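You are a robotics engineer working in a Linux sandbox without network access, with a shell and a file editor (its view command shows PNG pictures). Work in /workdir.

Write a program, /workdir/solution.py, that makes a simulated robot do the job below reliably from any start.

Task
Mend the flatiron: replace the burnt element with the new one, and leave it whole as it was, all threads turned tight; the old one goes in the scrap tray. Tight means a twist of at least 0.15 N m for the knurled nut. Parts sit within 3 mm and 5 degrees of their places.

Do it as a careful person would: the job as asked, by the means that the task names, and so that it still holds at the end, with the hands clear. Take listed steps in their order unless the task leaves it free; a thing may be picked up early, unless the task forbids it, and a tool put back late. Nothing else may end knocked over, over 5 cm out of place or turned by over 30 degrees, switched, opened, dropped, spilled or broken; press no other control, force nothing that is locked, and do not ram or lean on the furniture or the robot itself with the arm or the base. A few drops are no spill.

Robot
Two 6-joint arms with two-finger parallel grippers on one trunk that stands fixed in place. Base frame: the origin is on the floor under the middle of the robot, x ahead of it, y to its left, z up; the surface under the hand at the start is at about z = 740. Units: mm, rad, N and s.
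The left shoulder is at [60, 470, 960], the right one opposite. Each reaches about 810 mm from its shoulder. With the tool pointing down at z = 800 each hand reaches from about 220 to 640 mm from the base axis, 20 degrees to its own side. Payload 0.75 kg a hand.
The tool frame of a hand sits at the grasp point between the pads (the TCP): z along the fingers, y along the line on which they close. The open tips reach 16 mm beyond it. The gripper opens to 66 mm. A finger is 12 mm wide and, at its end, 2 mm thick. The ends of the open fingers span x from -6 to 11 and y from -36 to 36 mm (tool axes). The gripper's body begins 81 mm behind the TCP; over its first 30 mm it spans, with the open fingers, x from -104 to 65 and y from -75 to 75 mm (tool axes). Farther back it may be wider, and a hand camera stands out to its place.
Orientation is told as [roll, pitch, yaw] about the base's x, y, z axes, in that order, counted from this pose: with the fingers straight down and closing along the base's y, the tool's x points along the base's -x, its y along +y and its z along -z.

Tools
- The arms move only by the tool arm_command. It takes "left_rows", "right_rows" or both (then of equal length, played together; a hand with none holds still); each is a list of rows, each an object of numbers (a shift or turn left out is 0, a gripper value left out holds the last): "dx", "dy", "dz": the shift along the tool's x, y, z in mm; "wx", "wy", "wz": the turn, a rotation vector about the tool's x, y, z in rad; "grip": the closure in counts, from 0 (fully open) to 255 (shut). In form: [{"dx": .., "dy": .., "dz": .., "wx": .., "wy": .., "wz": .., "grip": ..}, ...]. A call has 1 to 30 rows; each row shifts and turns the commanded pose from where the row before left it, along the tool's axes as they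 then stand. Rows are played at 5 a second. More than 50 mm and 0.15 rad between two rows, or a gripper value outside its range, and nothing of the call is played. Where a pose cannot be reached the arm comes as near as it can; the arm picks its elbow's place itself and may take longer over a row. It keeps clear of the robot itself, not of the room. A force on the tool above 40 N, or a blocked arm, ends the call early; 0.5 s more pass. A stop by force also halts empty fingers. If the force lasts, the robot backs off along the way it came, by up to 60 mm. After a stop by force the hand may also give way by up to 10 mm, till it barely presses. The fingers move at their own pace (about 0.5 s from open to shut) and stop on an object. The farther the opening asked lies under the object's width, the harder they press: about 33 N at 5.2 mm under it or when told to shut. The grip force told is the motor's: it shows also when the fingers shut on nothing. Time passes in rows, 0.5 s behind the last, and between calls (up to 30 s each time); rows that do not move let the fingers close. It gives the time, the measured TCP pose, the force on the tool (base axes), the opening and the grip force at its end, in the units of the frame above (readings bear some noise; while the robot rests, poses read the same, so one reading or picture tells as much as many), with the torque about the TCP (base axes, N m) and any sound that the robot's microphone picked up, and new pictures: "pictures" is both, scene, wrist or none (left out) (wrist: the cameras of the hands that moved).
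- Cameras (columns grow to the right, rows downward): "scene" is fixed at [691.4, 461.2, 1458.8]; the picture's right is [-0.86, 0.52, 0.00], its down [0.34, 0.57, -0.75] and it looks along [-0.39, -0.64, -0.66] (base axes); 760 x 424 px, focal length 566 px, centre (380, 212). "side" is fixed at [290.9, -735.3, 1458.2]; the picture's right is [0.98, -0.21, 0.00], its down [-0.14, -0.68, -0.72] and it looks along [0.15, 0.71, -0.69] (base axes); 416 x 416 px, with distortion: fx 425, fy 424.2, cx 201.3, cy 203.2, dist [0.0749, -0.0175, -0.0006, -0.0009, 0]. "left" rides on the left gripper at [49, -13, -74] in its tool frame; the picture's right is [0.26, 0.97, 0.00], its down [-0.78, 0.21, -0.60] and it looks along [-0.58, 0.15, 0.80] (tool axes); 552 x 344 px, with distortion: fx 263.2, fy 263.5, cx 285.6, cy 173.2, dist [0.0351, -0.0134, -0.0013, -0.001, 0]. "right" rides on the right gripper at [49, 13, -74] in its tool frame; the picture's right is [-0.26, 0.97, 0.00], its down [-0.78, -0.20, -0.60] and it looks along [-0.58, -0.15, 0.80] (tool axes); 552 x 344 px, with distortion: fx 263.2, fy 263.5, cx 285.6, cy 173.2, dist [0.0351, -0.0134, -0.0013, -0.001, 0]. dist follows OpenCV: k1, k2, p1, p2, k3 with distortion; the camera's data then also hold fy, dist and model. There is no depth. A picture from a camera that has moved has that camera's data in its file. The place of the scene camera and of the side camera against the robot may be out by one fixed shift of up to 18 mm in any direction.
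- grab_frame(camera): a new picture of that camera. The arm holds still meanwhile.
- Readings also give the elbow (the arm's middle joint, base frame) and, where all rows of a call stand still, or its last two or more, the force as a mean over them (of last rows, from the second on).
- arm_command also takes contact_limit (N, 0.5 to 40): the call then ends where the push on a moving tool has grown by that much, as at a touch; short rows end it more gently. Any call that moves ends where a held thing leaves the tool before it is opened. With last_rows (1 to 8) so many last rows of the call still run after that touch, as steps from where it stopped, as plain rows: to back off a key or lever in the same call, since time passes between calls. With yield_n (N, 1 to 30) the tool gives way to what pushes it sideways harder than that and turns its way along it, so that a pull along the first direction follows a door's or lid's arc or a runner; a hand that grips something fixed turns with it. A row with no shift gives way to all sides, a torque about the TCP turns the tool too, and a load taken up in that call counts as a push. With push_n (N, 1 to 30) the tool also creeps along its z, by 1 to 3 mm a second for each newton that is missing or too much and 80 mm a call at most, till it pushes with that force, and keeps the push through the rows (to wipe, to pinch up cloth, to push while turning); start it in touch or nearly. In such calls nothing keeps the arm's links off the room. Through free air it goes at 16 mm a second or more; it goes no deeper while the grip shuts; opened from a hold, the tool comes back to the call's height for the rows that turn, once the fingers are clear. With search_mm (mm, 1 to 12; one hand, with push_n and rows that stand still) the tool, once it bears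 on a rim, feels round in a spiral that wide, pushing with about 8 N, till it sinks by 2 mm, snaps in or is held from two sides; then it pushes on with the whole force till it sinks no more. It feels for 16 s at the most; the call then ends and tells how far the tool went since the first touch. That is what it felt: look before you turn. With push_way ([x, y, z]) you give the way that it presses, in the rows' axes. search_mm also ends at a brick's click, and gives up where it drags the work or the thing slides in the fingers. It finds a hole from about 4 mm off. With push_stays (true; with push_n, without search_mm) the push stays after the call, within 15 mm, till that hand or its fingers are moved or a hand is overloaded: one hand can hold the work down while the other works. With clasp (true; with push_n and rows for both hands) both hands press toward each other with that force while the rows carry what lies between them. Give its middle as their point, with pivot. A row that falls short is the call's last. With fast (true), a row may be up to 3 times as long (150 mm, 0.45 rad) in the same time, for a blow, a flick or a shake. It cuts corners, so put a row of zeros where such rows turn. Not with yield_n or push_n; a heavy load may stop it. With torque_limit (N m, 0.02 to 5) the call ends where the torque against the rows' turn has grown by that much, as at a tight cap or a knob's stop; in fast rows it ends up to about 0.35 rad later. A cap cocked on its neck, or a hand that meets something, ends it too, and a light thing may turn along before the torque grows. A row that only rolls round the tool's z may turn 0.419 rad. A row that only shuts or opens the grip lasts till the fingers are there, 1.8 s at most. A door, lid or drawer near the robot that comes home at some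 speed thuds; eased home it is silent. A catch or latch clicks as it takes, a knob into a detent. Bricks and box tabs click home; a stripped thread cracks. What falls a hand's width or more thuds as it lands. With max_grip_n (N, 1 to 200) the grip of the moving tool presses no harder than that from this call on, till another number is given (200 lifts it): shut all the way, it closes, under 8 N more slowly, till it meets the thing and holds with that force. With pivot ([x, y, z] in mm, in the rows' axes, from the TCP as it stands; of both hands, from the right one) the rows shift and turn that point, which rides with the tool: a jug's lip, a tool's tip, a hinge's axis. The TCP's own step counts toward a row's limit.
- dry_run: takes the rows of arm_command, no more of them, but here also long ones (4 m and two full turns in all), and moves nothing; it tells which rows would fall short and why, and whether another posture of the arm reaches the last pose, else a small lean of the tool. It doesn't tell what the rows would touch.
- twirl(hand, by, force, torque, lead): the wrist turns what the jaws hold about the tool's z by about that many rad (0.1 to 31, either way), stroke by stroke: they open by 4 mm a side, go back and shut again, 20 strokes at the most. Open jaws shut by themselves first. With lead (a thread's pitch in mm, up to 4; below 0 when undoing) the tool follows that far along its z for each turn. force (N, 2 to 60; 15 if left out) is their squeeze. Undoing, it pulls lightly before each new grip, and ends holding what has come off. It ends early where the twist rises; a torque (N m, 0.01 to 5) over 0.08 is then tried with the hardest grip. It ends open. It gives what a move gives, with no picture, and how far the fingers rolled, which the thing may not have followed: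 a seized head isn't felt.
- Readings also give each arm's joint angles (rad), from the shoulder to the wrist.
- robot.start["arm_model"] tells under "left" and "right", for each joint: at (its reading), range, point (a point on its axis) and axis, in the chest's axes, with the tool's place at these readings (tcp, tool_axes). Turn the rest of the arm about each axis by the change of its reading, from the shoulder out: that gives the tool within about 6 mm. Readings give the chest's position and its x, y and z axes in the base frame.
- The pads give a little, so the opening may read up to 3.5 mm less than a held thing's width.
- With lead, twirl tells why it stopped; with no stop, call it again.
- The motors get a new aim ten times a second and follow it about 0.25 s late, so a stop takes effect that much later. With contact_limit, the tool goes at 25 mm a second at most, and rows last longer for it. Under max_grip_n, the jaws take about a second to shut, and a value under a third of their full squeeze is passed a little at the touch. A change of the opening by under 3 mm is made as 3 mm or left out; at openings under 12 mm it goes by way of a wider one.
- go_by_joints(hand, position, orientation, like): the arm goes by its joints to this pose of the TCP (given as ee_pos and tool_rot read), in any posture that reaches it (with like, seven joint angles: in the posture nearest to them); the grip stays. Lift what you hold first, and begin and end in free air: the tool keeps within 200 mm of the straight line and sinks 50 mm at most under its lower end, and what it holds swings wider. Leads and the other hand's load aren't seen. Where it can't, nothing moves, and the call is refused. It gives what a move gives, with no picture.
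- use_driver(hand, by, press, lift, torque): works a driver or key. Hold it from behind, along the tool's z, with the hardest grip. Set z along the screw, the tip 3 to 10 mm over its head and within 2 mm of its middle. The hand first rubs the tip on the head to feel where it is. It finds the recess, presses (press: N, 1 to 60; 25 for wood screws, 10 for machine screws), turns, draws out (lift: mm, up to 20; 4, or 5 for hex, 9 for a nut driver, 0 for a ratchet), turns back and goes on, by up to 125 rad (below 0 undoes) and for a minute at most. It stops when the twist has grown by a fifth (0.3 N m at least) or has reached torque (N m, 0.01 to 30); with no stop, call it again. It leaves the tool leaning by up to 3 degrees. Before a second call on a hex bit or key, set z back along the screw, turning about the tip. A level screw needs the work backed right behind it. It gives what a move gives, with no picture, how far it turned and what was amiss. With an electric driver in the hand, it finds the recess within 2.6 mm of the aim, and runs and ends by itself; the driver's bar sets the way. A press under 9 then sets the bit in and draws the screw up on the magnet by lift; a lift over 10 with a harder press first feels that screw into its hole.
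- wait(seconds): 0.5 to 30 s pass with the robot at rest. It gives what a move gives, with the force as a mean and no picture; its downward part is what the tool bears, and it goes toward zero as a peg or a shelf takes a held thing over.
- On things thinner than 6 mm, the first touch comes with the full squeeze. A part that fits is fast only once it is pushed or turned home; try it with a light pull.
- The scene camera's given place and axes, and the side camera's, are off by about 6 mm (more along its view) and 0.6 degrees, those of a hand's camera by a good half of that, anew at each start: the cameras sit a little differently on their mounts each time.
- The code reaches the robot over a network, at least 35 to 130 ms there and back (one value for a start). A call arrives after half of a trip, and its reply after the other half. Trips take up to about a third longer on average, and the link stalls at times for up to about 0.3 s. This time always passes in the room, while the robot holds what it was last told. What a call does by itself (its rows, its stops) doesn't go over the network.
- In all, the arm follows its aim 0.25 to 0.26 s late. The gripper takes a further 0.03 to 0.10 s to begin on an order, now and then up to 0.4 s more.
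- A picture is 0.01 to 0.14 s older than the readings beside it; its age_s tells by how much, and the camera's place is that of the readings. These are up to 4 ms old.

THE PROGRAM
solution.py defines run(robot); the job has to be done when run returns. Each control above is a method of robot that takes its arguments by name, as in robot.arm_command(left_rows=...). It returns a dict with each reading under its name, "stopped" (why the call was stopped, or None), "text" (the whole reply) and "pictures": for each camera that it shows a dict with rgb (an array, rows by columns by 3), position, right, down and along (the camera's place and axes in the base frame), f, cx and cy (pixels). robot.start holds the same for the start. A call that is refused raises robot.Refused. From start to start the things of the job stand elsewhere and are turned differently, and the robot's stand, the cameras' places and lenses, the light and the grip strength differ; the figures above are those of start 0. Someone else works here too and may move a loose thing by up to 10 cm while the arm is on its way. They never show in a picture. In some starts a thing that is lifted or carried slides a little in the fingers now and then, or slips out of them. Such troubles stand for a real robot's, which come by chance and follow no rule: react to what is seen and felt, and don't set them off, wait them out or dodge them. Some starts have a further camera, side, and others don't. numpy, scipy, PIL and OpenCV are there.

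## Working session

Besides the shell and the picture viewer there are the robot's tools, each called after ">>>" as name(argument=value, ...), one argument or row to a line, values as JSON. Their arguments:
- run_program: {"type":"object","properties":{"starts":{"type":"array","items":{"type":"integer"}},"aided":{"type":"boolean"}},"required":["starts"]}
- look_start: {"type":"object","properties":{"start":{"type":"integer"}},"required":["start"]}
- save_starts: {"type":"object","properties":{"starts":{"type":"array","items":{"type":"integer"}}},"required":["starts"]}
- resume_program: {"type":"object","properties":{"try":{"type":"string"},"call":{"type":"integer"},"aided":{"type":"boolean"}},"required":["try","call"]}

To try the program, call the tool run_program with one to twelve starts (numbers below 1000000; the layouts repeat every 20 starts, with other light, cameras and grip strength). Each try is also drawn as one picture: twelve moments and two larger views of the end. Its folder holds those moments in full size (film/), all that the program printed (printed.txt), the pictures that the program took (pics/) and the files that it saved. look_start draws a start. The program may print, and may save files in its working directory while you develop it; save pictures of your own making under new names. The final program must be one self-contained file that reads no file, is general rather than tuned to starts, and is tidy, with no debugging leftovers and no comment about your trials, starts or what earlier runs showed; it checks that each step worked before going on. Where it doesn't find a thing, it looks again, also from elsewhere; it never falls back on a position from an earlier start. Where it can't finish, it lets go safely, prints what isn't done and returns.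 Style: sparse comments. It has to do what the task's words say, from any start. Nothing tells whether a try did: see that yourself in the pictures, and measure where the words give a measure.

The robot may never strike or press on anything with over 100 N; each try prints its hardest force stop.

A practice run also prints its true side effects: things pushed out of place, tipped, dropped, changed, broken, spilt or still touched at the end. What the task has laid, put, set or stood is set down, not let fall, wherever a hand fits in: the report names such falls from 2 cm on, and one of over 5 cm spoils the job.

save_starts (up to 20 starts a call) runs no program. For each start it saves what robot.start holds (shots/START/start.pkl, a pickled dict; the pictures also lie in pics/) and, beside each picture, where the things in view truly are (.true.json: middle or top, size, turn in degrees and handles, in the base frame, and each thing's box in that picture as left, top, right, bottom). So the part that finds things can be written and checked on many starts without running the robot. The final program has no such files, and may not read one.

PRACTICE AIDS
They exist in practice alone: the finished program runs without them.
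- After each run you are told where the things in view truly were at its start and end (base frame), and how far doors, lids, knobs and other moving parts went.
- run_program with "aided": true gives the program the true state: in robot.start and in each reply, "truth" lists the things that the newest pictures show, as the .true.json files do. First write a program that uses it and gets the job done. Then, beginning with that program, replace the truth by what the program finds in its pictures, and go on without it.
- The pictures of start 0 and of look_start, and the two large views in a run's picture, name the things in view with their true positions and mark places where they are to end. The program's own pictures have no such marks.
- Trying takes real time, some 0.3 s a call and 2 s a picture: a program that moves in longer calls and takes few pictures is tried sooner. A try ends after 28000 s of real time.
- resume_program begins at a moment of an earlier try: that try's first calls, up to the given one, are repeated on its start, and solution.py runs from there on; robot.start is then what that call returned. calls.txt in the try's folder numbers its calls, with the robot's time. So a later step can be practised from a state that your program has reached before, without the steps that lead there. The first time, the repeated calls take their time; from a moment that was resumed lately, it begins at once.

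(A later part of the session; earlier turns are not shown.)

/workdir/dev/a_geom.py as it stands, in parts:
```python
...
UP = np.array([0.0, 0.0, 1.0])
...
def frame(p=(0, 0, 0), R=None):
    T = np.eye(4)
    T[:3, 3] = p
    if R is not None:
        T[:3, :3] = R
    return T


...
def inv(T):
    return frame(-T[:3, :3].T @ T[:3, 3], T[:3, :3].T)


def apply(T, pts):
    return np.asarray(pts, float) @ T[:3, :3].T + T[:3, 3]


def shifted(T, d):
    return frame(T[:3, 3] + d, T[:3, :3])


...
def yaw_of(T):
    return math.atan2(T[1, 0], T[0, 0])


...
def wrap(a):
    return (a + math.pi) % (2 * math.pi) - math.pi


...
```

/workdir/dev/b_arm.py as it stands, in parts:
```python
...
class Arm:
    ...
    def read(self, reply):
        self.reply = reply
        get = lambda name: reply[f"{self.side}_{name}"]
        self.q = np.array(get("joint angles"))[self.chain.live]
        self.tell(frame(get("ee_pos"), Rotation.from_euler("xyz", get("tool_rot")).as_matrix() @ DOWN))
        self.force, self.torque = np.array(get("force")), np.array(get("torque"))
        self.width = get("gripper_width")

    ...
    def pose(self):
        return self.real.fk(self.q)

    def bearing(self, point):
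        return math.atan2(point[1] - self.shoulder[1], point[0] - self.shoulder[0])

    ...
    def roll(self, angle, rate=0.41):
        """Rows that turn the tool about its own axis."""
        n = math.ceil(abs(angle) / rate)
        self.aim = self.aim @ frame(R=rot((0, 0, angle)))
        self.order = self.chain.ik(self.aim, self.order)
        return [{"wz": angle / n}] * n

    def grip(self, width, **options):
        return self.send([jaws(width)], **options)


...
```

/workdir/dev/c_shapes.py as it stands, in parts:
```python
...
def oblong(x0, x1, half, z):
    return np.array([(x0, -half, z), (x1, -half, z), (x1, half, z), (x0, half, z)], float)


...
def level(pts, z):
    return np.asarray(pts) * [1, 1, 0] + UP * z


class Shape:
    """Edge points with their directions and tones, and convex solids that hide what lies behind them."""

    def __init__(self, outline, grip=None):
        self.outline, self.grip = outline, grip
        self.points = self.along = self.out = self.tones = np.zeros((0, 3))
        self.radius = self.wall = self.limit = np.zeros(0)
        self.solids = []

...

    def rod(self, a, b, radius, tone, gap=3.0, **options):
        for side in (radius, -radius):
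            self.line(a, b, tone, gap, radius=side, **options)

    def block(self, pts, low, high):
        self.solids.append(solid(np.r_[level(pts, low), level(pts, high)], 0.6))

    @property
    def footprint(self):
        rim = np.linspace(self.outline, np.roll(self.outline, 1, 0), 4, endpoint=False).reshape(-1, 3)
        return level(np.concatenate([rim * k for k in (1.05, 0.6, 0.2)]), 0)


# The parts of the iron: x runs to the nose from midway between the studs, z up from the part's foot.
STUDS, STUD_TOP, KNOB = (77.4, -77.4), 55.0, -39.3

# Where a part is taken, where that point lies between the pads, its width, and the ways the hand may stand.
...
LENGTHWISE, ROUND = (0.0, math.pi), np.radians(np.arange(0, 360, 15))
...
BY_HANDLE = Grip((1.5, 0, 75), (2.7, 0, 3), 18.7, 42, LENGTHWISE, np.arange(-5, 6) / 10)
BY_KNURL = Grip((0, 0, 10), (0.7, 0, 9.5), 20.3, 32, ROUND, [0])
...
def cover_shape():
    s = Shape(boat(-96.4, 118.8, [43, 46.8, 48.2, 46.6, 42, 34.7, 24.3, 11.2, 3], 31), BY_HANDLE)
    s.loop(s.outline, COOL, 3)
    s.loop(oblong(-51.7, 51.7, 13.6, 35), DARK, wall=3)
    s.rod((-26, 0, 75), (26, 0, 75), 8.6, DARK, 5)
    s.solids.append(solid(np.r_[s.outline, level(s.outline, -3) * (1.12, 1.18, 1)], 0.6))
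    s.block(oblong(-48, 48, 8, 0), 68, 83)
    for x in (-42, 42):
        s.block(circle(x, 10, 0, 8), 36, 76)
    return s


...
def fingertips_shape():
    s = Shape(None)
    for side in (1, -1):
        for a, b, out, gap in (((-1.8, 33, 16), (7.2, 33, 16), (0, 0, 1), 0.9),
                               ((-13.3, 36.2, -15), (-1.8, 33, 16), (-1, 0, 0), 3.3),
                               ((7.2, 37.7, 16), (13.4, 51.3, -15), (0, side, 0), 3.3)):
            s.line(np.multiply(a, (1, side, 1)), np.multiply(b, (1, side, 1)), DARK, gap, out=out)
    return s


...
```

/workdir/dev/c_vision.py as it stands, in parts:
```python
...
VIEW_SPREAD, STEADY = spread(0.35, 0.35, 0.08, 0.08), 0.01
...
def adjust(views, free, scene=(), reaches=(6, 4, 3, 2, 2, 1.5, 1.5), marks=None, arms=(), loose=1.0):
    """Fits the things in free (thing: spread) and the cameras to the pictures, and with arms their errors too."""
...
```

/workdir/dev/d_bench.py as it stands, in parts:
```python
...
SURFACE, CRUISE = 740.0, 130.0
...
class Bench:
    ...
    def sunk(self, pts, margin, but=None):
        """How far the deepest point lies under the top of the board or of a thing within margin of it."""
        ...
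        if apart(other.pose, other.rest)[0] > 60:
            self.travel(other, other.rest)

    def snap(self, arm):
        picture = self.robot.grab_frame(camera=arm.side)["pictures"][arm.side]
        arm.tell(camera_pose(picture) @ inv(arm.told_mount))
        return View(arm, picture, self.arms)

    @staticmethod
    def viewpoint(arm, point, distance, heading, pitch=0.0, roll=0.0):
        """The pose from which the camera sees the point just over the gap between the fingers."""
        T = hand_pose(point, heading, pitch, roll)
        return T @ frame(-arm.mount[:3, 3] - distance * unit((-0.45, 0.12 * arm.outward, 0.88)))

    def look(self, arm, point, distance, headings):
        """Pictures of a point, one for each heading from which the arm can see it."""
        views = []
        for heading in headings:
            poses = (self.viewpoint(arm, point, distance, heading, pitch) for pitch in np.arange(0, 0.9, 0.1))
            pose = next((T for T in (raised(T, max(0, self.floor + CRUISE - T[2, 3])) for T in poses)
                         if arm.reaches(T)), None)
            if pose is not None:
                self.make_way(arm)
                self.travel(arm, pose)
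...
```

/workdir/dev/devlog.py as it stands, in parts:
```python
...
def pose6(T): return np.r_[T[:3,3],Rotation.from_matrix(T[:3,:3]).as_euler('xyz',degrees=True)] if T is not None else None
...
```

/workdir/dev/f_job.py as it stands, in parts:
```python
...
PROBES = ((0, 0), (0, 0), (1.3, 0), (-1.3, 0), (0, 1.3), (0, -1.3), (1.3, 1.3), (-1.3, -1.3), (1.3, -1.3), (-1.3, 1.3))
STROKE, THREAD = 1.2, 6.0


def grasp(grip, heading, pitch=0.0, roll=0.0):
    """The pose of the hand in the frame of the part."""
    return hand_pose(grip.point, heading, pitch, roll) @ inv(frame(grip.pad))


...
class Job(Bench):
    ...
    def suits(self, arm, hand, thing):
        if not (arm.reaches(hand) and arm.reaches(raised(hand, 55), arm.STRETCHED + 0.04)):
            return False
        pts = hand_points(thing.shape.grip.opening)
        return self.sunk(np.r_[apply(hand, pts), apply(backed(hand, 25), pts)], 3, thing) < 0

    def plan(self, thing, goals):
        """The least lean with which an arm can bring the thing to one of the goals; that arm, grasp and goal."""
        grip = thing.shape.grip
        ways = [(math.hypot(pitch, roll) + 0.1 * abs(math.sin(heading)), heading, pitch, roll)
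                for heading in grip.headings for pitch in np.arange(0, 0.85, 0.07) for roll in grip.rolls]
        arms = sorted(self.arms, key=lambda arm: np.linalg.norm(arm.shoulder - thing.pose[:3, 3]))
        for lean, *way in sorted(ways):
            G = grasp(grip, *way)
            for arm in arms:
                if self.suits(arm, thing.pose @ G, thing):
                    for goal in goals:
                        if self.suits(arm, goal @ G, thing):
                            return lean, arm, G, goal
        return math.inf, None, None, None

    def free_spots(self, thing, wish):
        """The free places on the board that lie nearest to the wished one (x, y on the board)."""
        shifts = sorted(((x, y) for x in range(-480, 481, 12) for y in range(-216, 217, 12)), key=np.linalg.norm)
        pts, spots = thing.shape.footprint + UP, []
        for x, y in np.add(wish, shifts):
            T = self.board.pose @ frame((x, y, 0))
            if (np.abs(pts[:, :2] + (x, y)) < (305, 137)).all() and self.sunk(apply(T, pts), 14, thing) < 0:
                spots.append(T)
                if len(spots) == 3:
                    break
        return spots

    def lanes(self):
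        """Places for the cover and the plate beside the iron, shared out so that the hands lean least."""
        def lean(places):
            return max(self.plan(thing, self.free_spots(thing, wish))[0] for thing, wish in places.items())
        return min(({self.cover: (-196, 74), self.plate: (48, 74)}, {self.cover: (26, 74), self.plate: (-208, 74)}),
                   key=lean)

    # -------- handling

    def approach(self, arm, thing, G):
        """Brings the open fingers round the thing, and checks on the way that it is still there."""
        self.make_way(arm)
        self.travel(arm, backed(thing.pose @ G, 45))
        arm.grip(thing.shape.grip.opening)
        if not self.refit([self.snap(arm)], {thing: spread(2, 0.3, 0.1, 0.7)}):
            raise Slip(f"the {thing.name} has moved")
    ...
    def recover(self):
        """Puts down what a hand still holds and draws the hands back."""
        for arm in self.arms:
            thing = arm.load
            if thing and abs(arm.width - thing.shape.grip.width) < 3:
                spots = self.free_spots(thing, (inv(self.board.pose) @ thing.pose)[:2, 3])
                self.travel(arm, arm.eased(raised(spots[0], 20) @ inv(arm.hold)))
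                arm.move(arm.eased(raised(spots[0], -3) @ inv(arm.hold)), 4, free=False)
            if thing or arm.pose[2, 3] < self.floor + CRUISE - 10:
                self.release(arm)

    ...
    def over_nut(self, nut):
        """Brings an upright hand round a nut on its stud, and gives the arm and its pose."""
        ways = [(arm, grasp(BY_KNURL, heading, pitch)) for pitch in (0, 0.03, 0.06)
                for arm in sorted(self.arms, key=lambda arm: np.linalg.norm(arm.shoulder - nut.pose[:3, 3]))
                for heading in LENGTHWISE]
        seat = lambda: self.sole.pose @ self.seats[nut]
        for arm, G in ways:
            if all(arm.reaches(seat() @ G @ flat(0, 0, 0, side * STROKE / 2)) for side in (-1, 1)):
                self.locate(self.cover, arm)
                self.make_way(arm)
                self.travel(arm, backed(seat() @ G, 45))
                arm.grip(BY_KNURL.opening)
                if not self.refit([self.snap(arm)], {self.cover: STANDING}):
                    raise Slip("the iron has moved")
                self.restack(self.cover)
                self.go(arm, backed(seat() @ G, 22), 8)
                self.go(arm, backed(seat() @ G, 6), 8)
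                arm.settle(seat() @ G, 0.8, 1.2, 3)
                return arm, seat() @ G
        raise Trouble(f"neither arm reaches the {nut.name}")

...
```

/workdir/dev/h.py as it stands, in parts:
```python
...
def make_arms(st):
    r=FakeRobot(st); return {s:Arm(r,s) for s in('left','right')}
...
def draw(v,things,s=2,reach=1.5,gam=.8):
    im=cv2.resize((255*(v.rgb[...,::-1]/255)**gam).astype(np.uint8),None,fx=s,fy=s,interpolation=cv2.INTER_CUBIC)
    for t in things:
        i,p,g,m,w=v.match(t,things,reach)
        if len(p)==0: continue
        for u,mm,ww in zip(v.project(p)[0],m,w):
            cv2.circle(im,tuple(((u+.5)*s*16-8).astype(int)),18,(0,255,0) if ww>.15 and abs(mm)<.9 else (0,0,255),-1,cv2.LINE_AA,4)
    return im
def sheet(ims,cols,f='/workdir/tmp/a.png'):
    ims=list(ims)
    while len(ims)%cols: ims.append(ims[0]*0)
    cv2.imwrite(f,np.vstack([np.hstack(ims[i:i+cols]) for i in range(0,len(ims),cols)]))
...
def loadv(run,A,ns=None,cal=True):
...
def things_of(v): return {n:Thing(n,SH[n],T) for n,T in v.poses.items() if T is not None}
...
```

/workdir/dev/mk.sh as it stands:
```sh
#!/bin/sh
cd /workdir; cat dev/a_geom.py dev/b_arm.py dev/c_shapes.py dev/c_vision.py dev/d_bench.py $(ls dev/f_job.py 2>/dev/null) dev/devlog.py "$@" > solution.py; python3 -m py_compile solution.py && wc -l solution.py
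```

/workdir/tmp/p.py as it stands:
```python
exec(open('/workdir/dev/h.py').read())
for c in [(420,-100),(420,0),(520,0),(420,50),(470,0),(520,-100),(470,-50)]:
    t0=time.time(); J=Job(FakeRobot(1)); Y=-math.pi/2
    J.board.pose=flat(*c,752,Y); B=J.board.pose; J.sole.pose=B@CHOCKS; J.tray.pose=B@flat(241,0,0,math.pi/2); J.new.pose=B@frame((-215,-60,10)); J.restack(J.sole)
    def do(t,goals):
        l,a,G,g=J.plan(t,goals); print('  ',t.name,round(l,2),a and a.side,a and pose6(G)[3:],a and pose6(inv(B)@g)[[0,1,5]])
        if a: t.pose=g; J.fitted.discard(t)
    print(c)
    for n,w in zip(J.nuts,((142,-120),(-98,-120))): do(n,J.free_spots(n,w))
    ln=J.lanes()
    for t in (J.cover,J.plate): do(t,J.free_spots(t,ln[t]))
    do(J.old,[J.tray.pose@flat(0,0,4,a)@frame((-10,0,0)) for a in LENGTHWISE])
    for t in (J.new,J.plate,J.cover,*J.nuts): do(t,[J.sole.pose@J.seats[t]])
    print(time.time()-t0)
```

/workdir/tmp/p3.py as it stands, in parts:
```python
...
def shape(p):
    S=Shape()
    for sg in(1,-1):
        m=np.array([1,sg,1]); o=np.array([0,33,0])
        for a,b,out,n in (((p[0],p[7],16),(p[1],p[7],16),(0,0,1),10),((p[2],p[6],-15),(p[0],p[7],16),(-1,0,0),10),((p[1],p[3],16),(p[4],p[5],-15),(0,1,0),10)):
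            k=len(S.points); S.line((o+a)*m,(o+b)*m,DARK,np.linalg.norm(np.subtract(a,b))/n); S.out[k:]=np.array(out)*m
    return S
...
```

```bash
cd /workdir && python3 - <<'E'
import cv2,numpy as np
ims=[cv2.imread(f'shots/{n}/pics/000_scene.png') for n in (12,14,5,0,15,9)]
cv2.imwrite('tmp/a.png',np.vstack([np.hstack(ims[i:i+2]) for i in (0,2,4)]))
E
ls shots/12/pics
```

```text
000_left.json
000_left.png
000_left.true.json
000_right.json
000_right.png
000_right.true.json
000_scene.json
000_scene.png
000_scene.true.json
000_side.json
000_side.png
000_side.true.json
```

View /workdir/tmp/a.png

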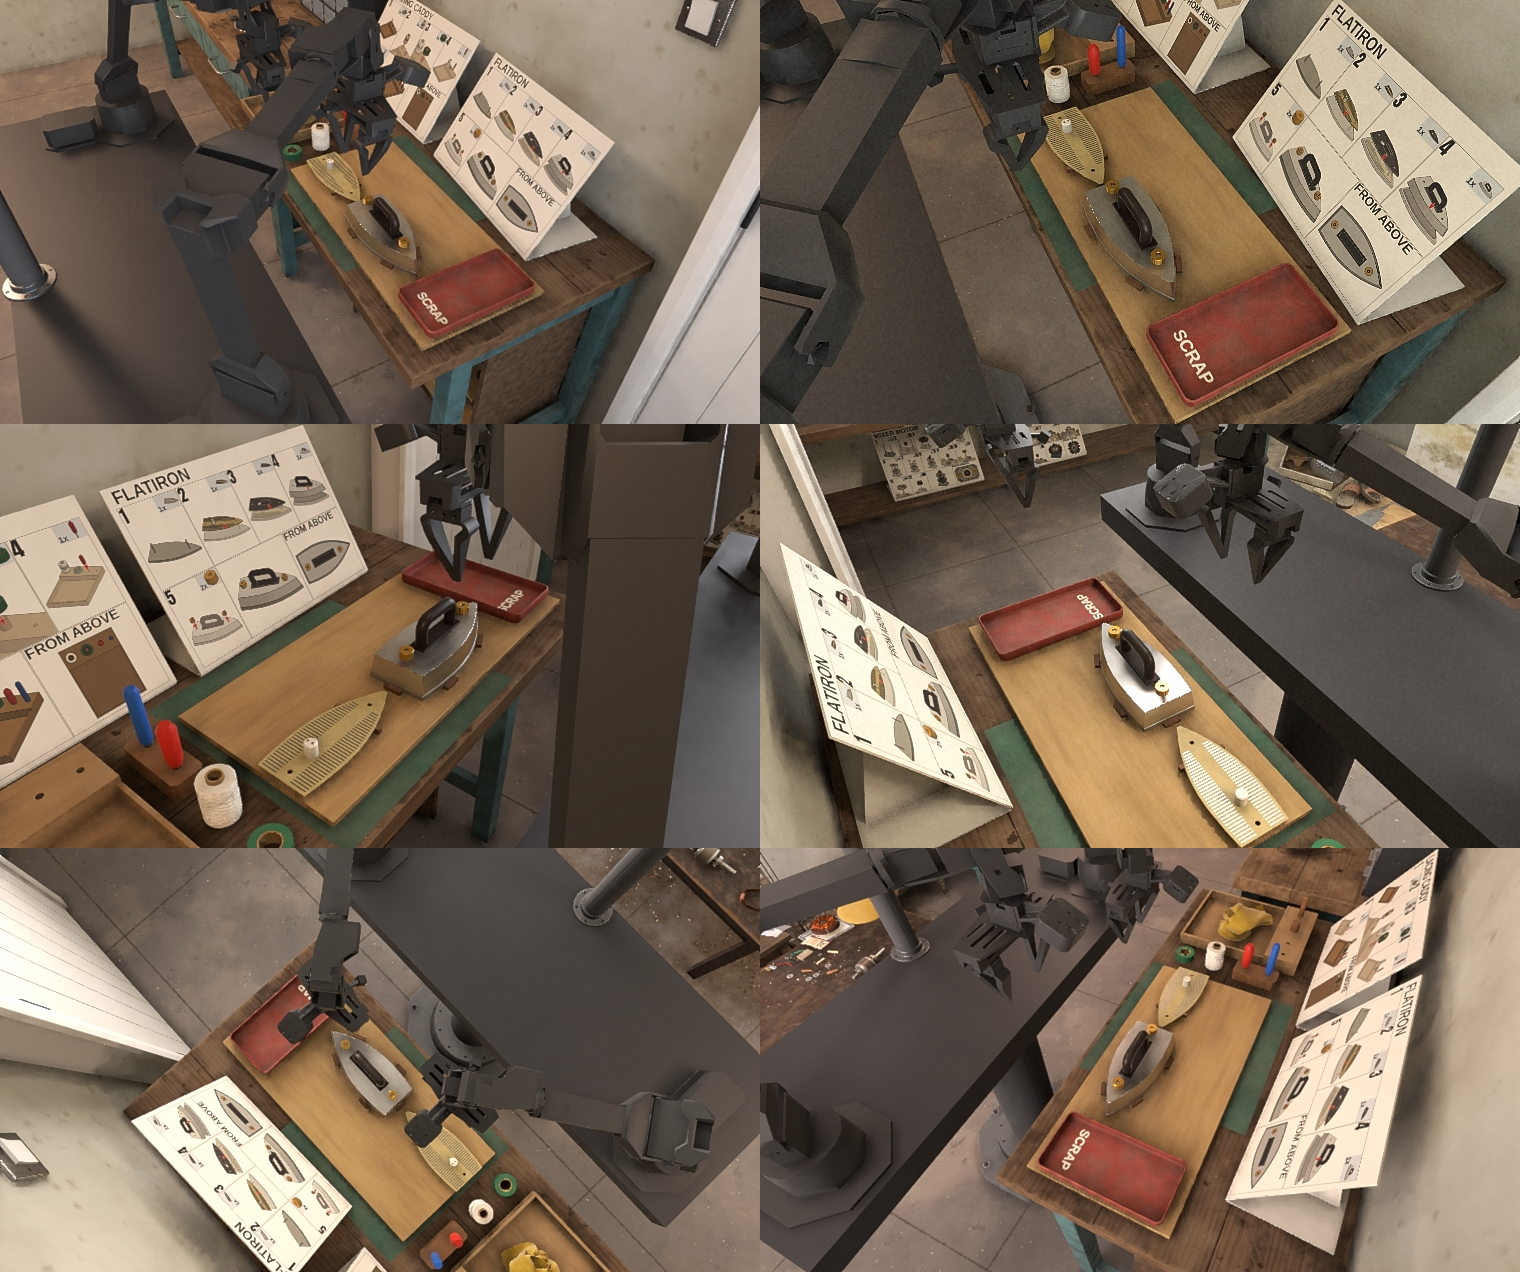

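```bash
cd /workdir && python3 - <<'E'
s=open('dev/c_shapes.py').read()
a=s.index('\n    @property\n    def footprint'); b=s.index('\n\n# The parts of the iron')
s=s[:a]+s[b:]
s=s.replace('''    def __init__(self, outline, grip=None):
        self.outline, self.grip = outline, grip
''','''    def __init__(self, outline, grip=None, flare=1.0):
        self.outline, self.grip = outline, grip
        rim = np.linspace(outline, np.roll(outline, 1, 0), 5, endpoint=False).reshape(-1, 3)
        self.footprint = level(np.concatenate([rim * flare * k for k in (1, 0.6, 0.2)]), 0)
''')
s=s.replace("31), BY_HANDLE)","31), BY_HANDLE, (1.08, 1.12, 1))").replace("level(s.outline, -3) * (1.12, 1.18, 1)","level(s.outline, -3) * (1.09, 1.13, 1)")
s=s.replace("s = Shape(None)","s = Shape(oblong(-2, 7, 33, 16))")
open('dev/c_shapes.py','w').write(s)
s=open('dev/f_job.py').read()
a=s.index('    def free_spots'); b=s.index('    # -------- handling')
s=s[:a]+'''    def free_spots(self, thing, wishes, holder=None):
        """The free places on the board that lie nearest to the wished ones (x, y on the board)."""
        shifts = sorted(((x, y) for x in range(-480, 481, 10) for y in range(-220, 221, 10)), key=np.linalg.norm)
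        pts, spots = thing.shape.footprint + UP, []
        for x, y in (np.array(shifts)[:, None] + wishes).reshape(-1, 2):
            T = self.board.pose @ frame((x, y, 0))
            if ((np.abs(pts[:, :2] + (x, y)) < (305, 137)).all() and self.sunk(apply(T, pts), 10, thing) < 0
                    and (holder is None or self.suits(holder, T @ inv(holder.hold), thing))):
                spots.append(T)
                if len(spots) == 3:
                    break
        return spots

    def share_lane(self):
        """Places for the cover and the plate beside the iron, shared out so that the hands lean least."""
        def lean(lane):
            trial = copy.deepcopy(self, {id(self.arms): self.arms, id(self.robot): self.robot})
            worst = 0
            for thing, wish in zip((trial.cover, trial.plate), lane):
                cost, _, _, thing.pose = trial.plan(thing, trial.free_spots(thing, wish))
                worst = max(worst, cost)
            return worst
        return min(LANES, key=lean)

'''+s[b:]
s=s.replace("STROKE, THREAD = 1.2, 6.0\n","""STROKE, THREAD = 1.2, 6.0
# Room on the board for the nuts, and two ways to lay out the cover and the plate.
POCKETS = [(150, -2), (-115, 0), (110, 8)]
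LANES = [([(-198, 74)], [(45, 74)]), ([(30, 74)], [(-208, 74)])]
""")
s=s.replace("spots = self.free_spots(thing, (inv(self.board.pose) @ thing.pose)[:2, 3])","spots = self.free_spots(thing, [(inv(self.board.pose) @ thing.pose)[:2, 3]])")
open('dev/f_job.py','w').write(s)
s=open('tmp/p.py').read()
s=s.replace("for n,w in zip(J.nuts,((142,-120),(-98,-120))): do(n,J.free_spots(n,w))","""for n in J.nuts:
        _,a,G,_=J.plan(n,[n.pose]); a.hold=inv(G); n.pose=J.free_spots(n,POCKETS,a)[0]; J.fitted.discard(n); print('  ',a.side,pose6(inv(B)@n.pose)[:2])""").replace("ln=J.lanes()","ln=J.share_lane()").replace("for t in (J.cover,J.plate): do(t,J.free_spots(t,ln[t]))","for t,w in zip((J.cover,J.plate),ln): do(t,J.free_spots(t,w))")
open('tmp/plan.py','w').write(s)
E
python3 tmp/plan.py
```

```text
(420, -100)
   right [150.  -2.]
   right [110.   8.]
   cover 0.47 left [168.54  24.06 180.  ] [-198.   74.    0.]
   pressure plate 0.0 right [180.   0.  -0.] [45. 74.  0.]
   burnt element 0.0 right [180.   0.  -0.] [241.  10. -90.]
   new element 0.28 left [180.    16.04 180.  ] [ 24.5 -60.    0. ]
   pressure plate 0.0 right [180.   0.  -0.] [ 24.5 -60.    0. ]
   cover 0.47 left [168.54  24.06 180.  ] [ 24.5 -60.    0. ]
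   front nut 0.0 right [180.   0. 180.] [101.9 -60.    0. ]
   rear nut 0.0 right [180.   0.  -0.] [-52.9 -60.    0. ]
3.3115808963775635
(420, 0)
   right [150.  -2.]
   left [-115.    0.]
   cover 0.07 left [180.     4.01 180.  ] [-198.   74.    0.]
   pressure plate 0.07 right [180.     4.01  -0.  ] [45. 64.  0.]
   burnt element 0.0 right [180.   0.  -0.] [241.  10. -90.]
   new element 0.0 left [180.   0. 180.] [ 24.5 -60.    0. ]
   pressure plate 0.07 right [180.     4.01  -0.  ] [ 24.5 -60.    0. ]
   cover 0.07 left [180.     4.01 180.  ] [ 24.5 -60.    0. ]
   front nut 0.0 right [180.   0.  -0.] [101.9 -60.    0. ]
   rear nut 0.0 left [180.   0. 180.] [-52.9 -60.    0. ]
0.9672548770904541
(520, 0)
   right [150.  -2.]
   left [-115.    0.]
   cover 0.53 right [-157.08   20.05   -0.  ] [30. 64.  0.]
   pressure plate 0.35 left [180.    20.05 180.  ] [-208.   74.    0.]
   burnt element 0.26 right [180.    12.03 -30.  ] [241. -10.  90.]
   new element 0.14 left [180.     8.02 180.  ] [ 24.5 -60.    0. ]
   pressure plate 0.35 left [180.    20.05 180.  ] [ 24.5 -60.    0. ]
   cover 0.53 right [-157.08   20.05   -0.  ] [ 24.5 -60.    0. ]
   front nut 0.0 right [180.   0.  -0.] [101.9 -60.    0. ]
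   rear nut 0.0 left [180.   0. 180.] [-52.9 -60.    0. ]
5.312179088592529
(420, 50)
   right [150.  -2.]
   left [-115.    0.]
   cover 0.0 left [180.   0. 180.] [-198.   74.    0.]
   pressure plate 0.35 left [180.    20.05 180.  ] [45. 74.  0.]
   burnt element 0.17 right [180.     8.02 -15.  ] [241. -10.  90.]
   new element 0.0 left [180.   0. 180.] [ 24.5 -60.    0. ]
   pressure plate 0.35 left [180.    20.05 180.  ] [ 24.5 -60.    0. ]
   cover 0.0 left [180.   0. 180.] [ 24.5 -60.    0. ]
   front nut 0.0 right [180.   0.  -0.] [101.9 -60.    0. ]
   rear nut 0.0 left [180.   0. 180.] [-52.9 -60.    0. ]
2.602635622024536
(470, 0)
   right [150.  -2.]
   left [-115.    0.]
   cover 0.34 right [-168.54   16.04    0.  ] [30. 64.  0.]
   pressure plate 0.14 left [180.     8.02 180.  ] [-208.   74.    0.]
   burnt element 0.07 right [180.     4.01  -0.  ] [241.  10. -90.]
   new element 0.0 left [180.   0. 180.] [ 24.5 -60.    0. ]
   pressure plate 0.14 left [180.     8.02 180.  ] [ 24.5 -60.    0. ]
   cover 0.34 right [-168.54   16.04    0.  ] [ 24.5 -60.    0. ]
   front nut 0.0 right [180.   0.  -0.] [101.9 -60.    0. ]
   rear nut 0.0 left [180.   0. 180.] [-52.9 -60.    0. ]
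2.28271222114563
(520, -100)
   right [150.  -2.]
   right [110.   8.]
   cover 0.75 left [ 157.08   36.1  -180.  ] [-198.   74.    0.]
   pressure plate 0.28 right [180.    16.04  -0.  ] [45. 64.  0.]
   burnt element 0.0 right [180.   0.  -0.] [241.  10. -90.]
   new element 0.59 left [-180.     32.09 -165.  ] [ 24.5 -60.    0. ]
   pressure plate 0.28 right [180.    16.04  -0.  ] [ 24.5 -60.    0. ]
   cover 0.75 left [ 157.08   36.1  -180.  ] [ 24.5 -60.    0. ]
   front nut 0.0 right [180.   0. 180.] [101.9 -60.    0. ]
   rear nut 0.0 right [180.   0.  -0.] [-52.9 -60.    0. ]
4.965749979019165
(470, -50)
   right [150.  -2.]
   left [-115.    0.]
   cover 0.36 left [174.27  20.05 180.  ] [-198.   74.    0.]
   pressure plate 0.14 right [180.     8.02  -0.  ] [45. 64.  0.]
   burnt element 0.0 right [180.   0.  -0.] [241.  10. -90.]
   new element 0.19 left [ 180.      8.02 -150.  ] [ 24.5 -60.    0. ]
   pressure plate 0.14 right [180.     8.02  -0.  ] [ 24.5 -60.    0. ]
   cover 0.36 left [174.27  20.05 180.  ] [ 24.5 -60.    0. ]
   front nut 0.0 right [180.   0.  -0.] [101.9 -60.    0. ]
   rear nut 0.0 left [180.   0. 180.] [-52.9 -60.    0. ]
2.9346694946289062
```

```bash
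cd /workdir && python3 - <<'E'
s=open('dev/f_job.py').read()
a=s.index('        grip = thing.shape.grip\n        ways'); b=s.index('        return math.inf')
s=s[:a]+'''        grip, place = thing.shape.grip, thing.pose[:3, 3]
        ways = [(math.hypot(pitch, roll) + 0.1 * abs(math.sin(heading)) + self.strain(arm, thing, heading),
                 arm, heading, pitch, roll) for arm in self.arms
                for heading in grip.headings for pitch in np.arange(0, 0.85, 0.07) for roll in grip.rolls]
        for lean, arm, *way in sorted(ways, key=lambda way: way[0]):
            G = grasp(grip, *way)
            if self.suits(arm, thing.pose @ G, thing):
                for goal in goals:
                    if self.suits(arm, goal @ G, thing):
                        return lean, arm, G, goal
'''+s[b:]
s=s.replace("grip, place = thing.shape.grip, thing.pose[:3, 3]","grip = thing.shape.grip")
s=s.replace('''    def plan(self''','''    @staticmethod
    def strain(arm, thing, heading):
        """A small cost for reaching far and for turning the wrist far."""
        place = thing.pose[:3, 3]
        turn = wrap(yaw_of(thing.pose) + heading - arm.bearing(place))
        return 1e-4 * np.linalg.norm(place - arm.shoulder) + 0.01 * turn ** 2

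    def plan(self''')
s=s.replace('''        ways = [(arm, grasp(BY_KNURL, heading, pitch)) for pitch in (0, 0.03, 0.06)
                for arm in sorted(self.arms, key=lambda arm: np.linalg.norm(arm.shoulder - nut.pose[:3, 3]))
                for heading in LENGTHWISE]
        seat = lambda: self.sole.pose @ self.seats[nut]
        for arm, G in ways:
''','''        seat = lambda: self.sole.pose @ self.seats[nut]
        nut.pose = seat()
        ways = [(5 * pitch + self.strain(arm, nut, heading), arm, grasp(BY_KNURL, heading, pitch))
                for pitch in (0, 0.03, 0.06) for arm in self.arms for heading in LENGTHWISE]
        for _, arm, G in sorted(ways, key=lambda way: way[0]):
''')
open('dev/f_job.py','w').write(s)
E
python3 tmp/plan.py | grep -c inf; dev/mk.sh dev/e11.py
```

```text
0
1342 solution.py
```

>>> resume_program(
  try="014_start1",
  call=287,
  aided=true,
)

```text
start 1: the program ran to its end; ended at 708 s after 168 calls; force stops 0; side effects: ir element is still touched; picture: runs/017_start1/film.png
truly, at the start (base frame, mm): new element middle [360.0, 206.0, 773.0], turned -90.0 degrees; iron cover middle [360.0, -38.0, 804.0], turned -90.0 degrees; knurled nut middle [360.0, -102.0, 802.0], turned -90.0 degrees; knurled nut middle [360.0, 53.0, 802.0], turned -90.0 degrees; scrap top [420.0, -243.0, 756.0], turned -90.0 degrees; sole plate middle [360.0, -39.0, 779.0], turned -90.0 degrees; iron repair board middle [420.0, 0.0, 751.0], turned -90.0 degrees; scrap tray middle [420.0, -243.0, 763.0], turned -90.0 degrees; thread cop middle [390.0, 375.0, 775.0], turned -90.0 degrees; binding tape roll middle [308.0, 375.0, 750.0], turned -90.0 degrees; wedge pusher middle [472.0, 375.0, 791.0], turned -90.0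 degrees; coil drift middle [532.0, 375.0, 803.0], turned -90.0 degrees
truly, at the end (base frame, mm): new element middle [358.0, -35.0, 825.0], turned -90.0 degrees; pressure plate middle [491.0, -63.0, 762.0], turned -89.0 degrees; iron cover middle [474.0, 202.0, 794.0], turned -90.0 degrees; knurled nut middle [300.0, -142.0, 760.0], turned -135.0 degrees; knurled nut middle [297.0, 98.0, 760.0], turned 61.0 degrees; burnt element middle [424.0, -241.0, 767.0], turned 0.0 degrees; scrap top [420.0, -243.0, 756.0], turned -90.0 degrees; sole plate middle [359.0, -40.0, 779.0], turned -90.0 degrees; iron repair board middle [420.0, 0.0, 751.0], turned -90.0 degrees; scrap tray middle [420.0, -243.0, 763.0], turned -90.0 degrees; flatiron leaflet middle [713.0, 24.0, 873.0], turned -84.0 degrees; thread cop middle [390.0, 375.0, 775.0], turned -90.0 degrees; binding tape roll middle [308.0, 375.0, 750.0], turned -90.0 degrees; wedge pusher middle [472.0, 375.0, 791.0], turned -90.0 degrees; tool stand middle [502.0, 375.0, 754.0], turned -90.0 degrees; coil drift middle [532.0, 375.0, 803.0], turned -90.0 degrees
failed
```

```bash
cd /workdir && cut -c1-250 runs/017_start1/log.txt | head -62; tail -8 runs/017_start1/log.txt; grep offset runs/017_start1/log.txt
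```

```text
#288 300s t=566.8 12r r p [ 331.5 -418.3  994. ] e [1.5 1.7 4. ] [ 0.7 -1.1  0.3] F [ 0.7  1.  -2.3] T [ 0.05 -0.13 -0.02] w 65.6 0.0  
#289 snap left [-0.1 -0.2  0.3]
  refit [289] True new element 0.51/136 [-4.95  3.73 59.98 -0.95  0.29  0.09] new eleme[359,-34,824]-90/0 pressure [491,-62,762]-89/0 iron cove[474,202,794]-90/0 knurled n[300,-142,760]-135/0 knurled n[297,98,760]61/0 burnt ele[424,-241,767]0/0 sole 
#290 304s t=568.0 2r l p [360.6  10.1 865.6] e [ 0.5 -0.3  5.5] [-0.4 -0.3 -0. ] F [ 2.5 -2.1 -2.7] T [-0.03  0.03  0.05] w 16.7 32.9  
#291 305s t=568.9 2r l p [354.8   4.6 864.1] e [-1.1 -1.1  4.1] [-0.2 -0.2 -0.1] F [ 1.1 -1.   0. ] T [-0.01  0.04  0.  ] w 16.7 32.7  
#292 307s t=570.0 2r l p [356.2   4.3 857.9] e [ 0.2 -1.4  7.8] [-0.7 -0.6 -0.4] F [ 0.6 -0.1  1.5] T [0.06 0.06 0.  ] w 16.7 33.3  
#293 309s t=570.9 1r r p [ 331.5 -418.3  994. ] e [1.5 1.7 4. ] [ 0.7 -1.1  0.3] F [ 0.1  0.1 -2.7] T [ 0.04 -0.09  0.  ] w 65.6 0.0  
#294 316s t=573.4 9r r p [ 231.1 -172.7  927.9] e [ 2.1 -1.6  1.9] [-0.6 -0.8  0.2] F [-1.5 -3.   0.7] T [-0.13  0.07 -0.05] w 65.6 0.1  
  watch 8.9s
#295 snap left [-0.2 -0.4  0. ]
#296 snap right [ 0.4  0.2 -0. ]
  refit [295, 296] True new element 0.65/353 [ 2.1  -0.19 74.07  1.45 -0.57 -0.15] sole 0.96/136 [358.95 -25.18 752.6    0.     0.03 -89.77] new eleme[355,-40,840]-90/1 pressure [491,-62,762]-89/0 iron cove[474,202,794]-90/0 knurled n[300,-142,760]-1
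#297 322s t=574.7 2r l p [358.5   4.5 849.5] e [ 1.6 -1.2  5.3] [-0.6 -0.5  0.3] F [-3.1  3.7 -0.4] T [ 0.09  0.02 -0.05] w 16.7 33.3  
#298 324s t=575.7 2r l p [357.6   4.6 849.1] e [ 0.7 -1.1  4.9] [-0.5 -0.1 -0.2] F [-3.5  5.1 -0.4] T [-0.06 -0.1   0.04] w 16.7 33.0  
#299 327s t=576.7 2r l p [357.3   5.2 846.7] e [ 0.4 -0.5  2.6] [-0.5 -0.2 -0.2] F [ 1.1 -2.   0.3] T [0.04 0.09 0.  ] w 16.7 33.0  
#300 330s t=577.7 2r l p [357.9   4.5 848.9] e [ 1.  -1.2  4.8] [-0.3 -0.1 -0.3] F [-3.1  5.7  0.5] T [-0.09 -0.03  0.03] w 16.7 33.1  
#301 331s t=578.7 2r l p [358.1   5.1 847.6] e [ 1.3 -0.6  3.4] [-0.2 -0.2  0.2] F [ 0.1 -0.1  0.1] T [-0.05 -0.07 -0.03] w 16.7 32.7  
#302 snap left [-0.1 -0.1 -0.4]
#303 snap right [0.  0.3 0.1]
  refit [302, 303] True new element 0.67/347 [ 0.73  1.73 62.85  0.32 -0.17  0.36] sole 0.95/120 [358.41 -25.25 752.97   0.01   0.06 -89.8 ] new eleme[357,-39,829]-90/0 pressure [491,-62,762]-89/0 iron cove[474,202,794]-90/0 knurled n[300,-142,760]-1
#304 337s t=580.1 2r l p [356.9   4.5 847.4] e [ 0.2 -1.1  4.9] [-0.1 -0.4  0.1] F [-1.3  1.9  0.9] T [-0.05 -0.09 -0.03] w 16.7 32.9  
#305 339s t=581.1 2r l p [356.5   4.9 846. ] e [-0.2 -0.8  3.5] [-0.4 -0.2 -0.1] F [ 1.6 -1.1  0.7] T [ 0.11  0.06 -0.02] w 16.7 32.9  
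#306 341s t=582.1 2r l p [357.3   5.4 844.9] e [ 0.6 -0.3  2.4] [-0.3 -0.2  0.1] F [-4.4  5.5 -0.3] T [-0.09 -0.05  0.05] w 16.7 33.6  
#307 344s t=583.1 2r l p [357.1   5.3 844.8] e [ 0.4 -0.4  2.4] [-0.3 -0.2  0. ] F [-3.3  4.2 -0.5] T [ 0.02 -0.08  0.03] w 16.7 33.0  
#308 346s t=584.1 2r l p [357.4   4.7 846.2] e [ 0.7 -0.9  3.8] [-0.4 -0.2  0. ] F [-3.6  4.  -0.1] T [-0.04 -0.12 -0.02] w 16.7 33.3  
#309 356s t=586.5 9r l p [357.7   3.5 836.5] e [ 1.  -2.2 10.1] [-0.7 -0.3 -0. ] F [0.7 0.6 4.4] T [ 0.16  0.01 -0.03] w 16.7 33.5  
#310 snap left [-0.2 -0.1 -0. ]
#311 snap right [-0.  0.  0.]
  refit [310, 311] True new element 0.62/333 [ 2.76  1.37 51.55  0.1   0.54  0.41] sole 0.97/99 [358.6  -26.2  753.08   0.     0.07 -89.76] new eleme[356,-41,818]-90/0 pressure [491,-62,762]-89/0 iron cove[474,202,794]-90/0 knurled n[300,-142,760]-13
  offset new element [ 3.36 42.28] 0.0s
#312 366s t=588.7 6r l p [357.3   4.1 846. ] e [-0.3  0.8 -2. ] [-0.1  0.1  0.3] F [ 0.7 -1.6 -4. ] T [-0.06 -0.06  0.02] w 16.7 32.4  
#313 snap left [-0.2 -0.2  0.2]
#314 snap right [0.1 0.1 0. ]
  refit [313, 314] True new element 0.61/349 [ 2.1   1.28 60.55 -0.16  0.33  0.8 ] sole 0.96/115 [358.91 -27.2  753.06   0.     0.08 -90.  ] new eleme[356,-41,827]-90/0 pressure [491,-62,762]-89/0 iron cove[474,202,794]-90/0 knurled n[300,-142,760]-1
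#315 370s t=590.1 2r l p [356.3   5.8 846.8] e [ 0.1 -0.5  1.3] [-0.1  0.3  0.3] F [ 4.8 -6.  -1.5] T [ 0.11  0.01 -0.03] w 16.7 32.8  
#316 372s t=591.1 2r l p [356.9   6.8 845.3] e [ 0.6  0.5 -0.2] [-0.  -0.3 -0.3] F [ 4.9 -6.  -2.4] T [ 0.09  0.08 -0.03] w 16.7 32.8  
#317 375s t=592.1 2r l p [356.3   6.  845.7] e [ 0.  -0.3  0.3] [-0.1  0.   0.1] F [ 3.3 -3.6 -2.6] T [ 0.02 -0.03 -0.03] w 16.7 32.9  
#318 snap left [ 0.1 -0.1 -0.3]
#319 snap right [-0.  0.  0.]
  refit [318, 319] True new element 0.62/345 [-0.19  0.49 59.91  0.06  0.02  0.19] sole 0.95/113 [359.24 -27.56 753.08  -0.     0.09 -90.2 ] new eleme[355,-39,827]-90/1 pressure [491,-62,762]-89/0 iron cove[474,202,794]-90/0 knurled n[300,-142,760]-1
#320 380s t=593.5 2r l p [355.6   5.8 845.5] e [-0.5  0.   2. ] [-0.1 -0.2 -0.3] F [-2.5  3.2  0. ] T [ 0.03 -0.1  -0.02] w 16.7 32.5  
#321 382s t=594.5 2r l p [355.6   5.8 845.5] e [-0.5  0.   2. ] [-0.1 -0.1 -0. ] F [-2.1  3.3  0.9] T [ 0.11  0.02 -0.04] w 16.7 33.2  
#322 384s t=595.5 2r l p [355.6   5.8 845.5] e [-0.5  0.   2. ] [-0.1 -0.1 -0. ] F [-0.6  1.5 -0.3] T [ 0.08 -0.01 -0.01] w 16.7 33.2  
#323 387s t=596.5 2r l p [356.2   4.9 845.7] e [ 0.1 -0.9  2.1] [-0.2 -0.2 -0.1] F [-0.9  1.2  1. ] T [0.1  0.03 0.01] w 16.7 33.1  
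#324 390s t=597.5 2r l p [357.1   5.7 845.4] e [ 1.  -0.   1.9] [ 0.  -0.5  0.1] F [-2.4  2.4 -0.6] T [-0.01  0.03  0.04] w 16.7 32.8  
#325 400s t=599.9 9r l p [356.9   3.3 836.7] e [ 0.8 -2.5  9.1] [-0.8 -0.6 -0.2] F [0.6 0.5 5.5] T [ 0.22  0.05 -0.05] w 16.7 33.1  
#326 snap left [-0.   0.1 -0.1]
#327 snap right [-0.  0.  0.]
  refit [326, 327] True new element 0.61/332 [ 2.87  0.93 51.06  0.44  0.68  0.  ] sole 0.95/100 [358.97 -27.3  752.95  -0.01   0.09 -90.03] new eleme[355,-41,818]-91/0 pressure [491,-63,762]-89/0 iron cove[474,202,794]-90/0 knurled n[300,-142,760]-1
  offset new element [ 3.02 41.97] 0.0s
#328 409s t=602.0 6r l p [356.1   3.3 847.5] e [-0.7  0.  -1. ] [0.1 0.3 0. ] F [ 0.8 -0.9 -3. ] T [-0.05 -0.06  0.  ] w 16.7 33.4  
#329 snap left [ 0.2 -0.1  0. ]
#330 snap right [0. 0. 0.]
  refit [329, 330] True new element 0.61/347 [ 2.71  0.17 61.72  0.09  0.47 -0.01] sole 0.95/113 [358.95 -27.67 752.91  -0.01   0.09 -90.1 ] new eleme[354,-42,829]-91/0 pressure [491,-63,762]-89/0 iron cove[474,202,794]-90/0 knurled n[300,-142,760]-1
#331 414s t=603.4 2r l p [356.4   5.  845.6] e [0.2 0.  0. ] [ 0.1 -0.  -0.1] F [ 4.6 -6.6 -1.7] T [ 0.13  0.03 -0.01] w 16.7 33.4  
#332 snap left [-0.3  0.   0.1]
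#333 snap right [0. 0. 0.]
  refit [332, 333] True new element 0.63/344 [ 1.13 -0.09 60.1   0.13  0.23 -0.05] sole 0.95/111 [359.39 -27.49 752.97  -0.01   0.1  -90.16] new eleme[354,-40,827]-91/0 pressure [491,-63,762]-89/0 iron cove[474,202,794]-90/0 knurled n[300,-142,760]-1
#334 419s t=604.8 2r l p [356.1   4.9 843.9] e [-0.1 -0.1  0.5] [-0.  -0.2 -0.2] F [ 1.7 -2.3  0.2] T [ 0.12 -0.01 -0.01] w 16.7 32.9  
#335 428s t=607.2 9r l p [357.    2.3 836.6] e [ 0.8 -2.7  9.1] [-0.9 -0.2  0.3] F [-0.4  0.2  7.1] T [ 0.23  0.06 -0.03] w 16.7 33.2  
#336 snap left [ 0.2 -0.1  0.1]
#337 snap right [0. 0. 0.]
Traceback (most recent call last):
  File "solution.py", line 1337, in run
    J.seat(L,None); checkpoint(J,'new')
    ~~~~~~^^^^^^^^
  File "solution.py", line 1164, in seat
    raise Trouble(f"the {thing.name} will not go over the studs")
<run_path>.Trouble: the new element will not go over the studs

  offset new element [ 3.36 42.28] 0.0s
  offset new element [ 3.02 41.97] 0.0s
  offset new element [ 4.58 41.95] 0.0s
  offset new element [ 2.24 43.36] 0.0s
  offset new element [ 3.59 35.48] 0.0s
  offset new element [ 3.47 42.62] 0.0s
  offset new element [ 5.11 42.86] 0.0s
  offset new element [ 1.55 42.93] 0.0s
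  offset new element [ 4.32 42.97] 0.0s
  offset new element [ 2.75 37.92] 0.0s
```

```bash
cd /workdir && cat > tmp/p.py <<'E'
exec(open('/workdir/dev/h.py').read())
A=make_arms(1); V=loadv('017_start1',A,[318,319,326,327])
ims=[]
for k in (0,2):
    vs=V[k:k+2]; T=things_of(vs[1]); e,s=T['new element'],T['sole']; sc=[t for n,t in T.items() if n!='board']
    adjust(vs,{e:HELD,s:STANDING},sc,WIDE[3:],loose=(STEADY,3)); print(pose6(e.pose),e.score,pose6(s.pose),[v.nudge for v in vs])
    ims+=[draw(v,[e,s],1.5) for v in vs]
    e.pose=shifted(e.pose,(-4,-4,4))
    for v in vs: v.nudge*=0
    adjust(vs,{e:HELD,s:STANDING},sc,WIDE[3:],loose=(STEADY,3)); print(pose6(e.pose),e.score,pose6(s.pose),[v.nudge for v in vs])
    ims+=[draw(v,[e,s],1.5) for v in vs]
sheet(ims[:4],2)
E
python3 tmp/p.py
```

```text
[359.74 -27.47 812.99   0.06   0.11 -90.01] 0.6202898550724638 [359.24 -27.56 753.08  -0.     0.09 -90.2 ] [array([-0., -0.,  0., -0.,  0.,  0.]), array([ 0.34,  0.18, -0.15,  0.  , -0.  , -0.  ])]
[355.81 -30.2  814.87  -0.47  -0.56 -90.47] 0.7959770114942529 [357.93 -28.01 752.82  -0.     0.08 -89.9 ] [array([ 0.,  0.,  0.,  0.,  0., -0.]), array([-0.4 , -0.54,  0.06, -0.  , -0.  ,  0.  ])]
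[359.91 -30.25 804.01   0.43   0.77 -90.03] 0.608433734939759 [358.97 -27.3  752.95  -0.01   0.09 -90.03] [array([-0., -0.,  0., -0., -0., -0.]), array([ 0.33,  0.17,  0.05, -0.  , -0.  , -0.  ])]
[356.23 -32.79 805.66  -0.13  -0.1  -90.86] 0.8323699421965318 [357.65 -27.79 752.56  -0.01   0.08 -89.89] [array([ 0.,  0.,  0.,  0., -0.,  0.]), array([-0.5 , -0.41,  0.01, -0.  , -0.  ,  0.  ])]
```

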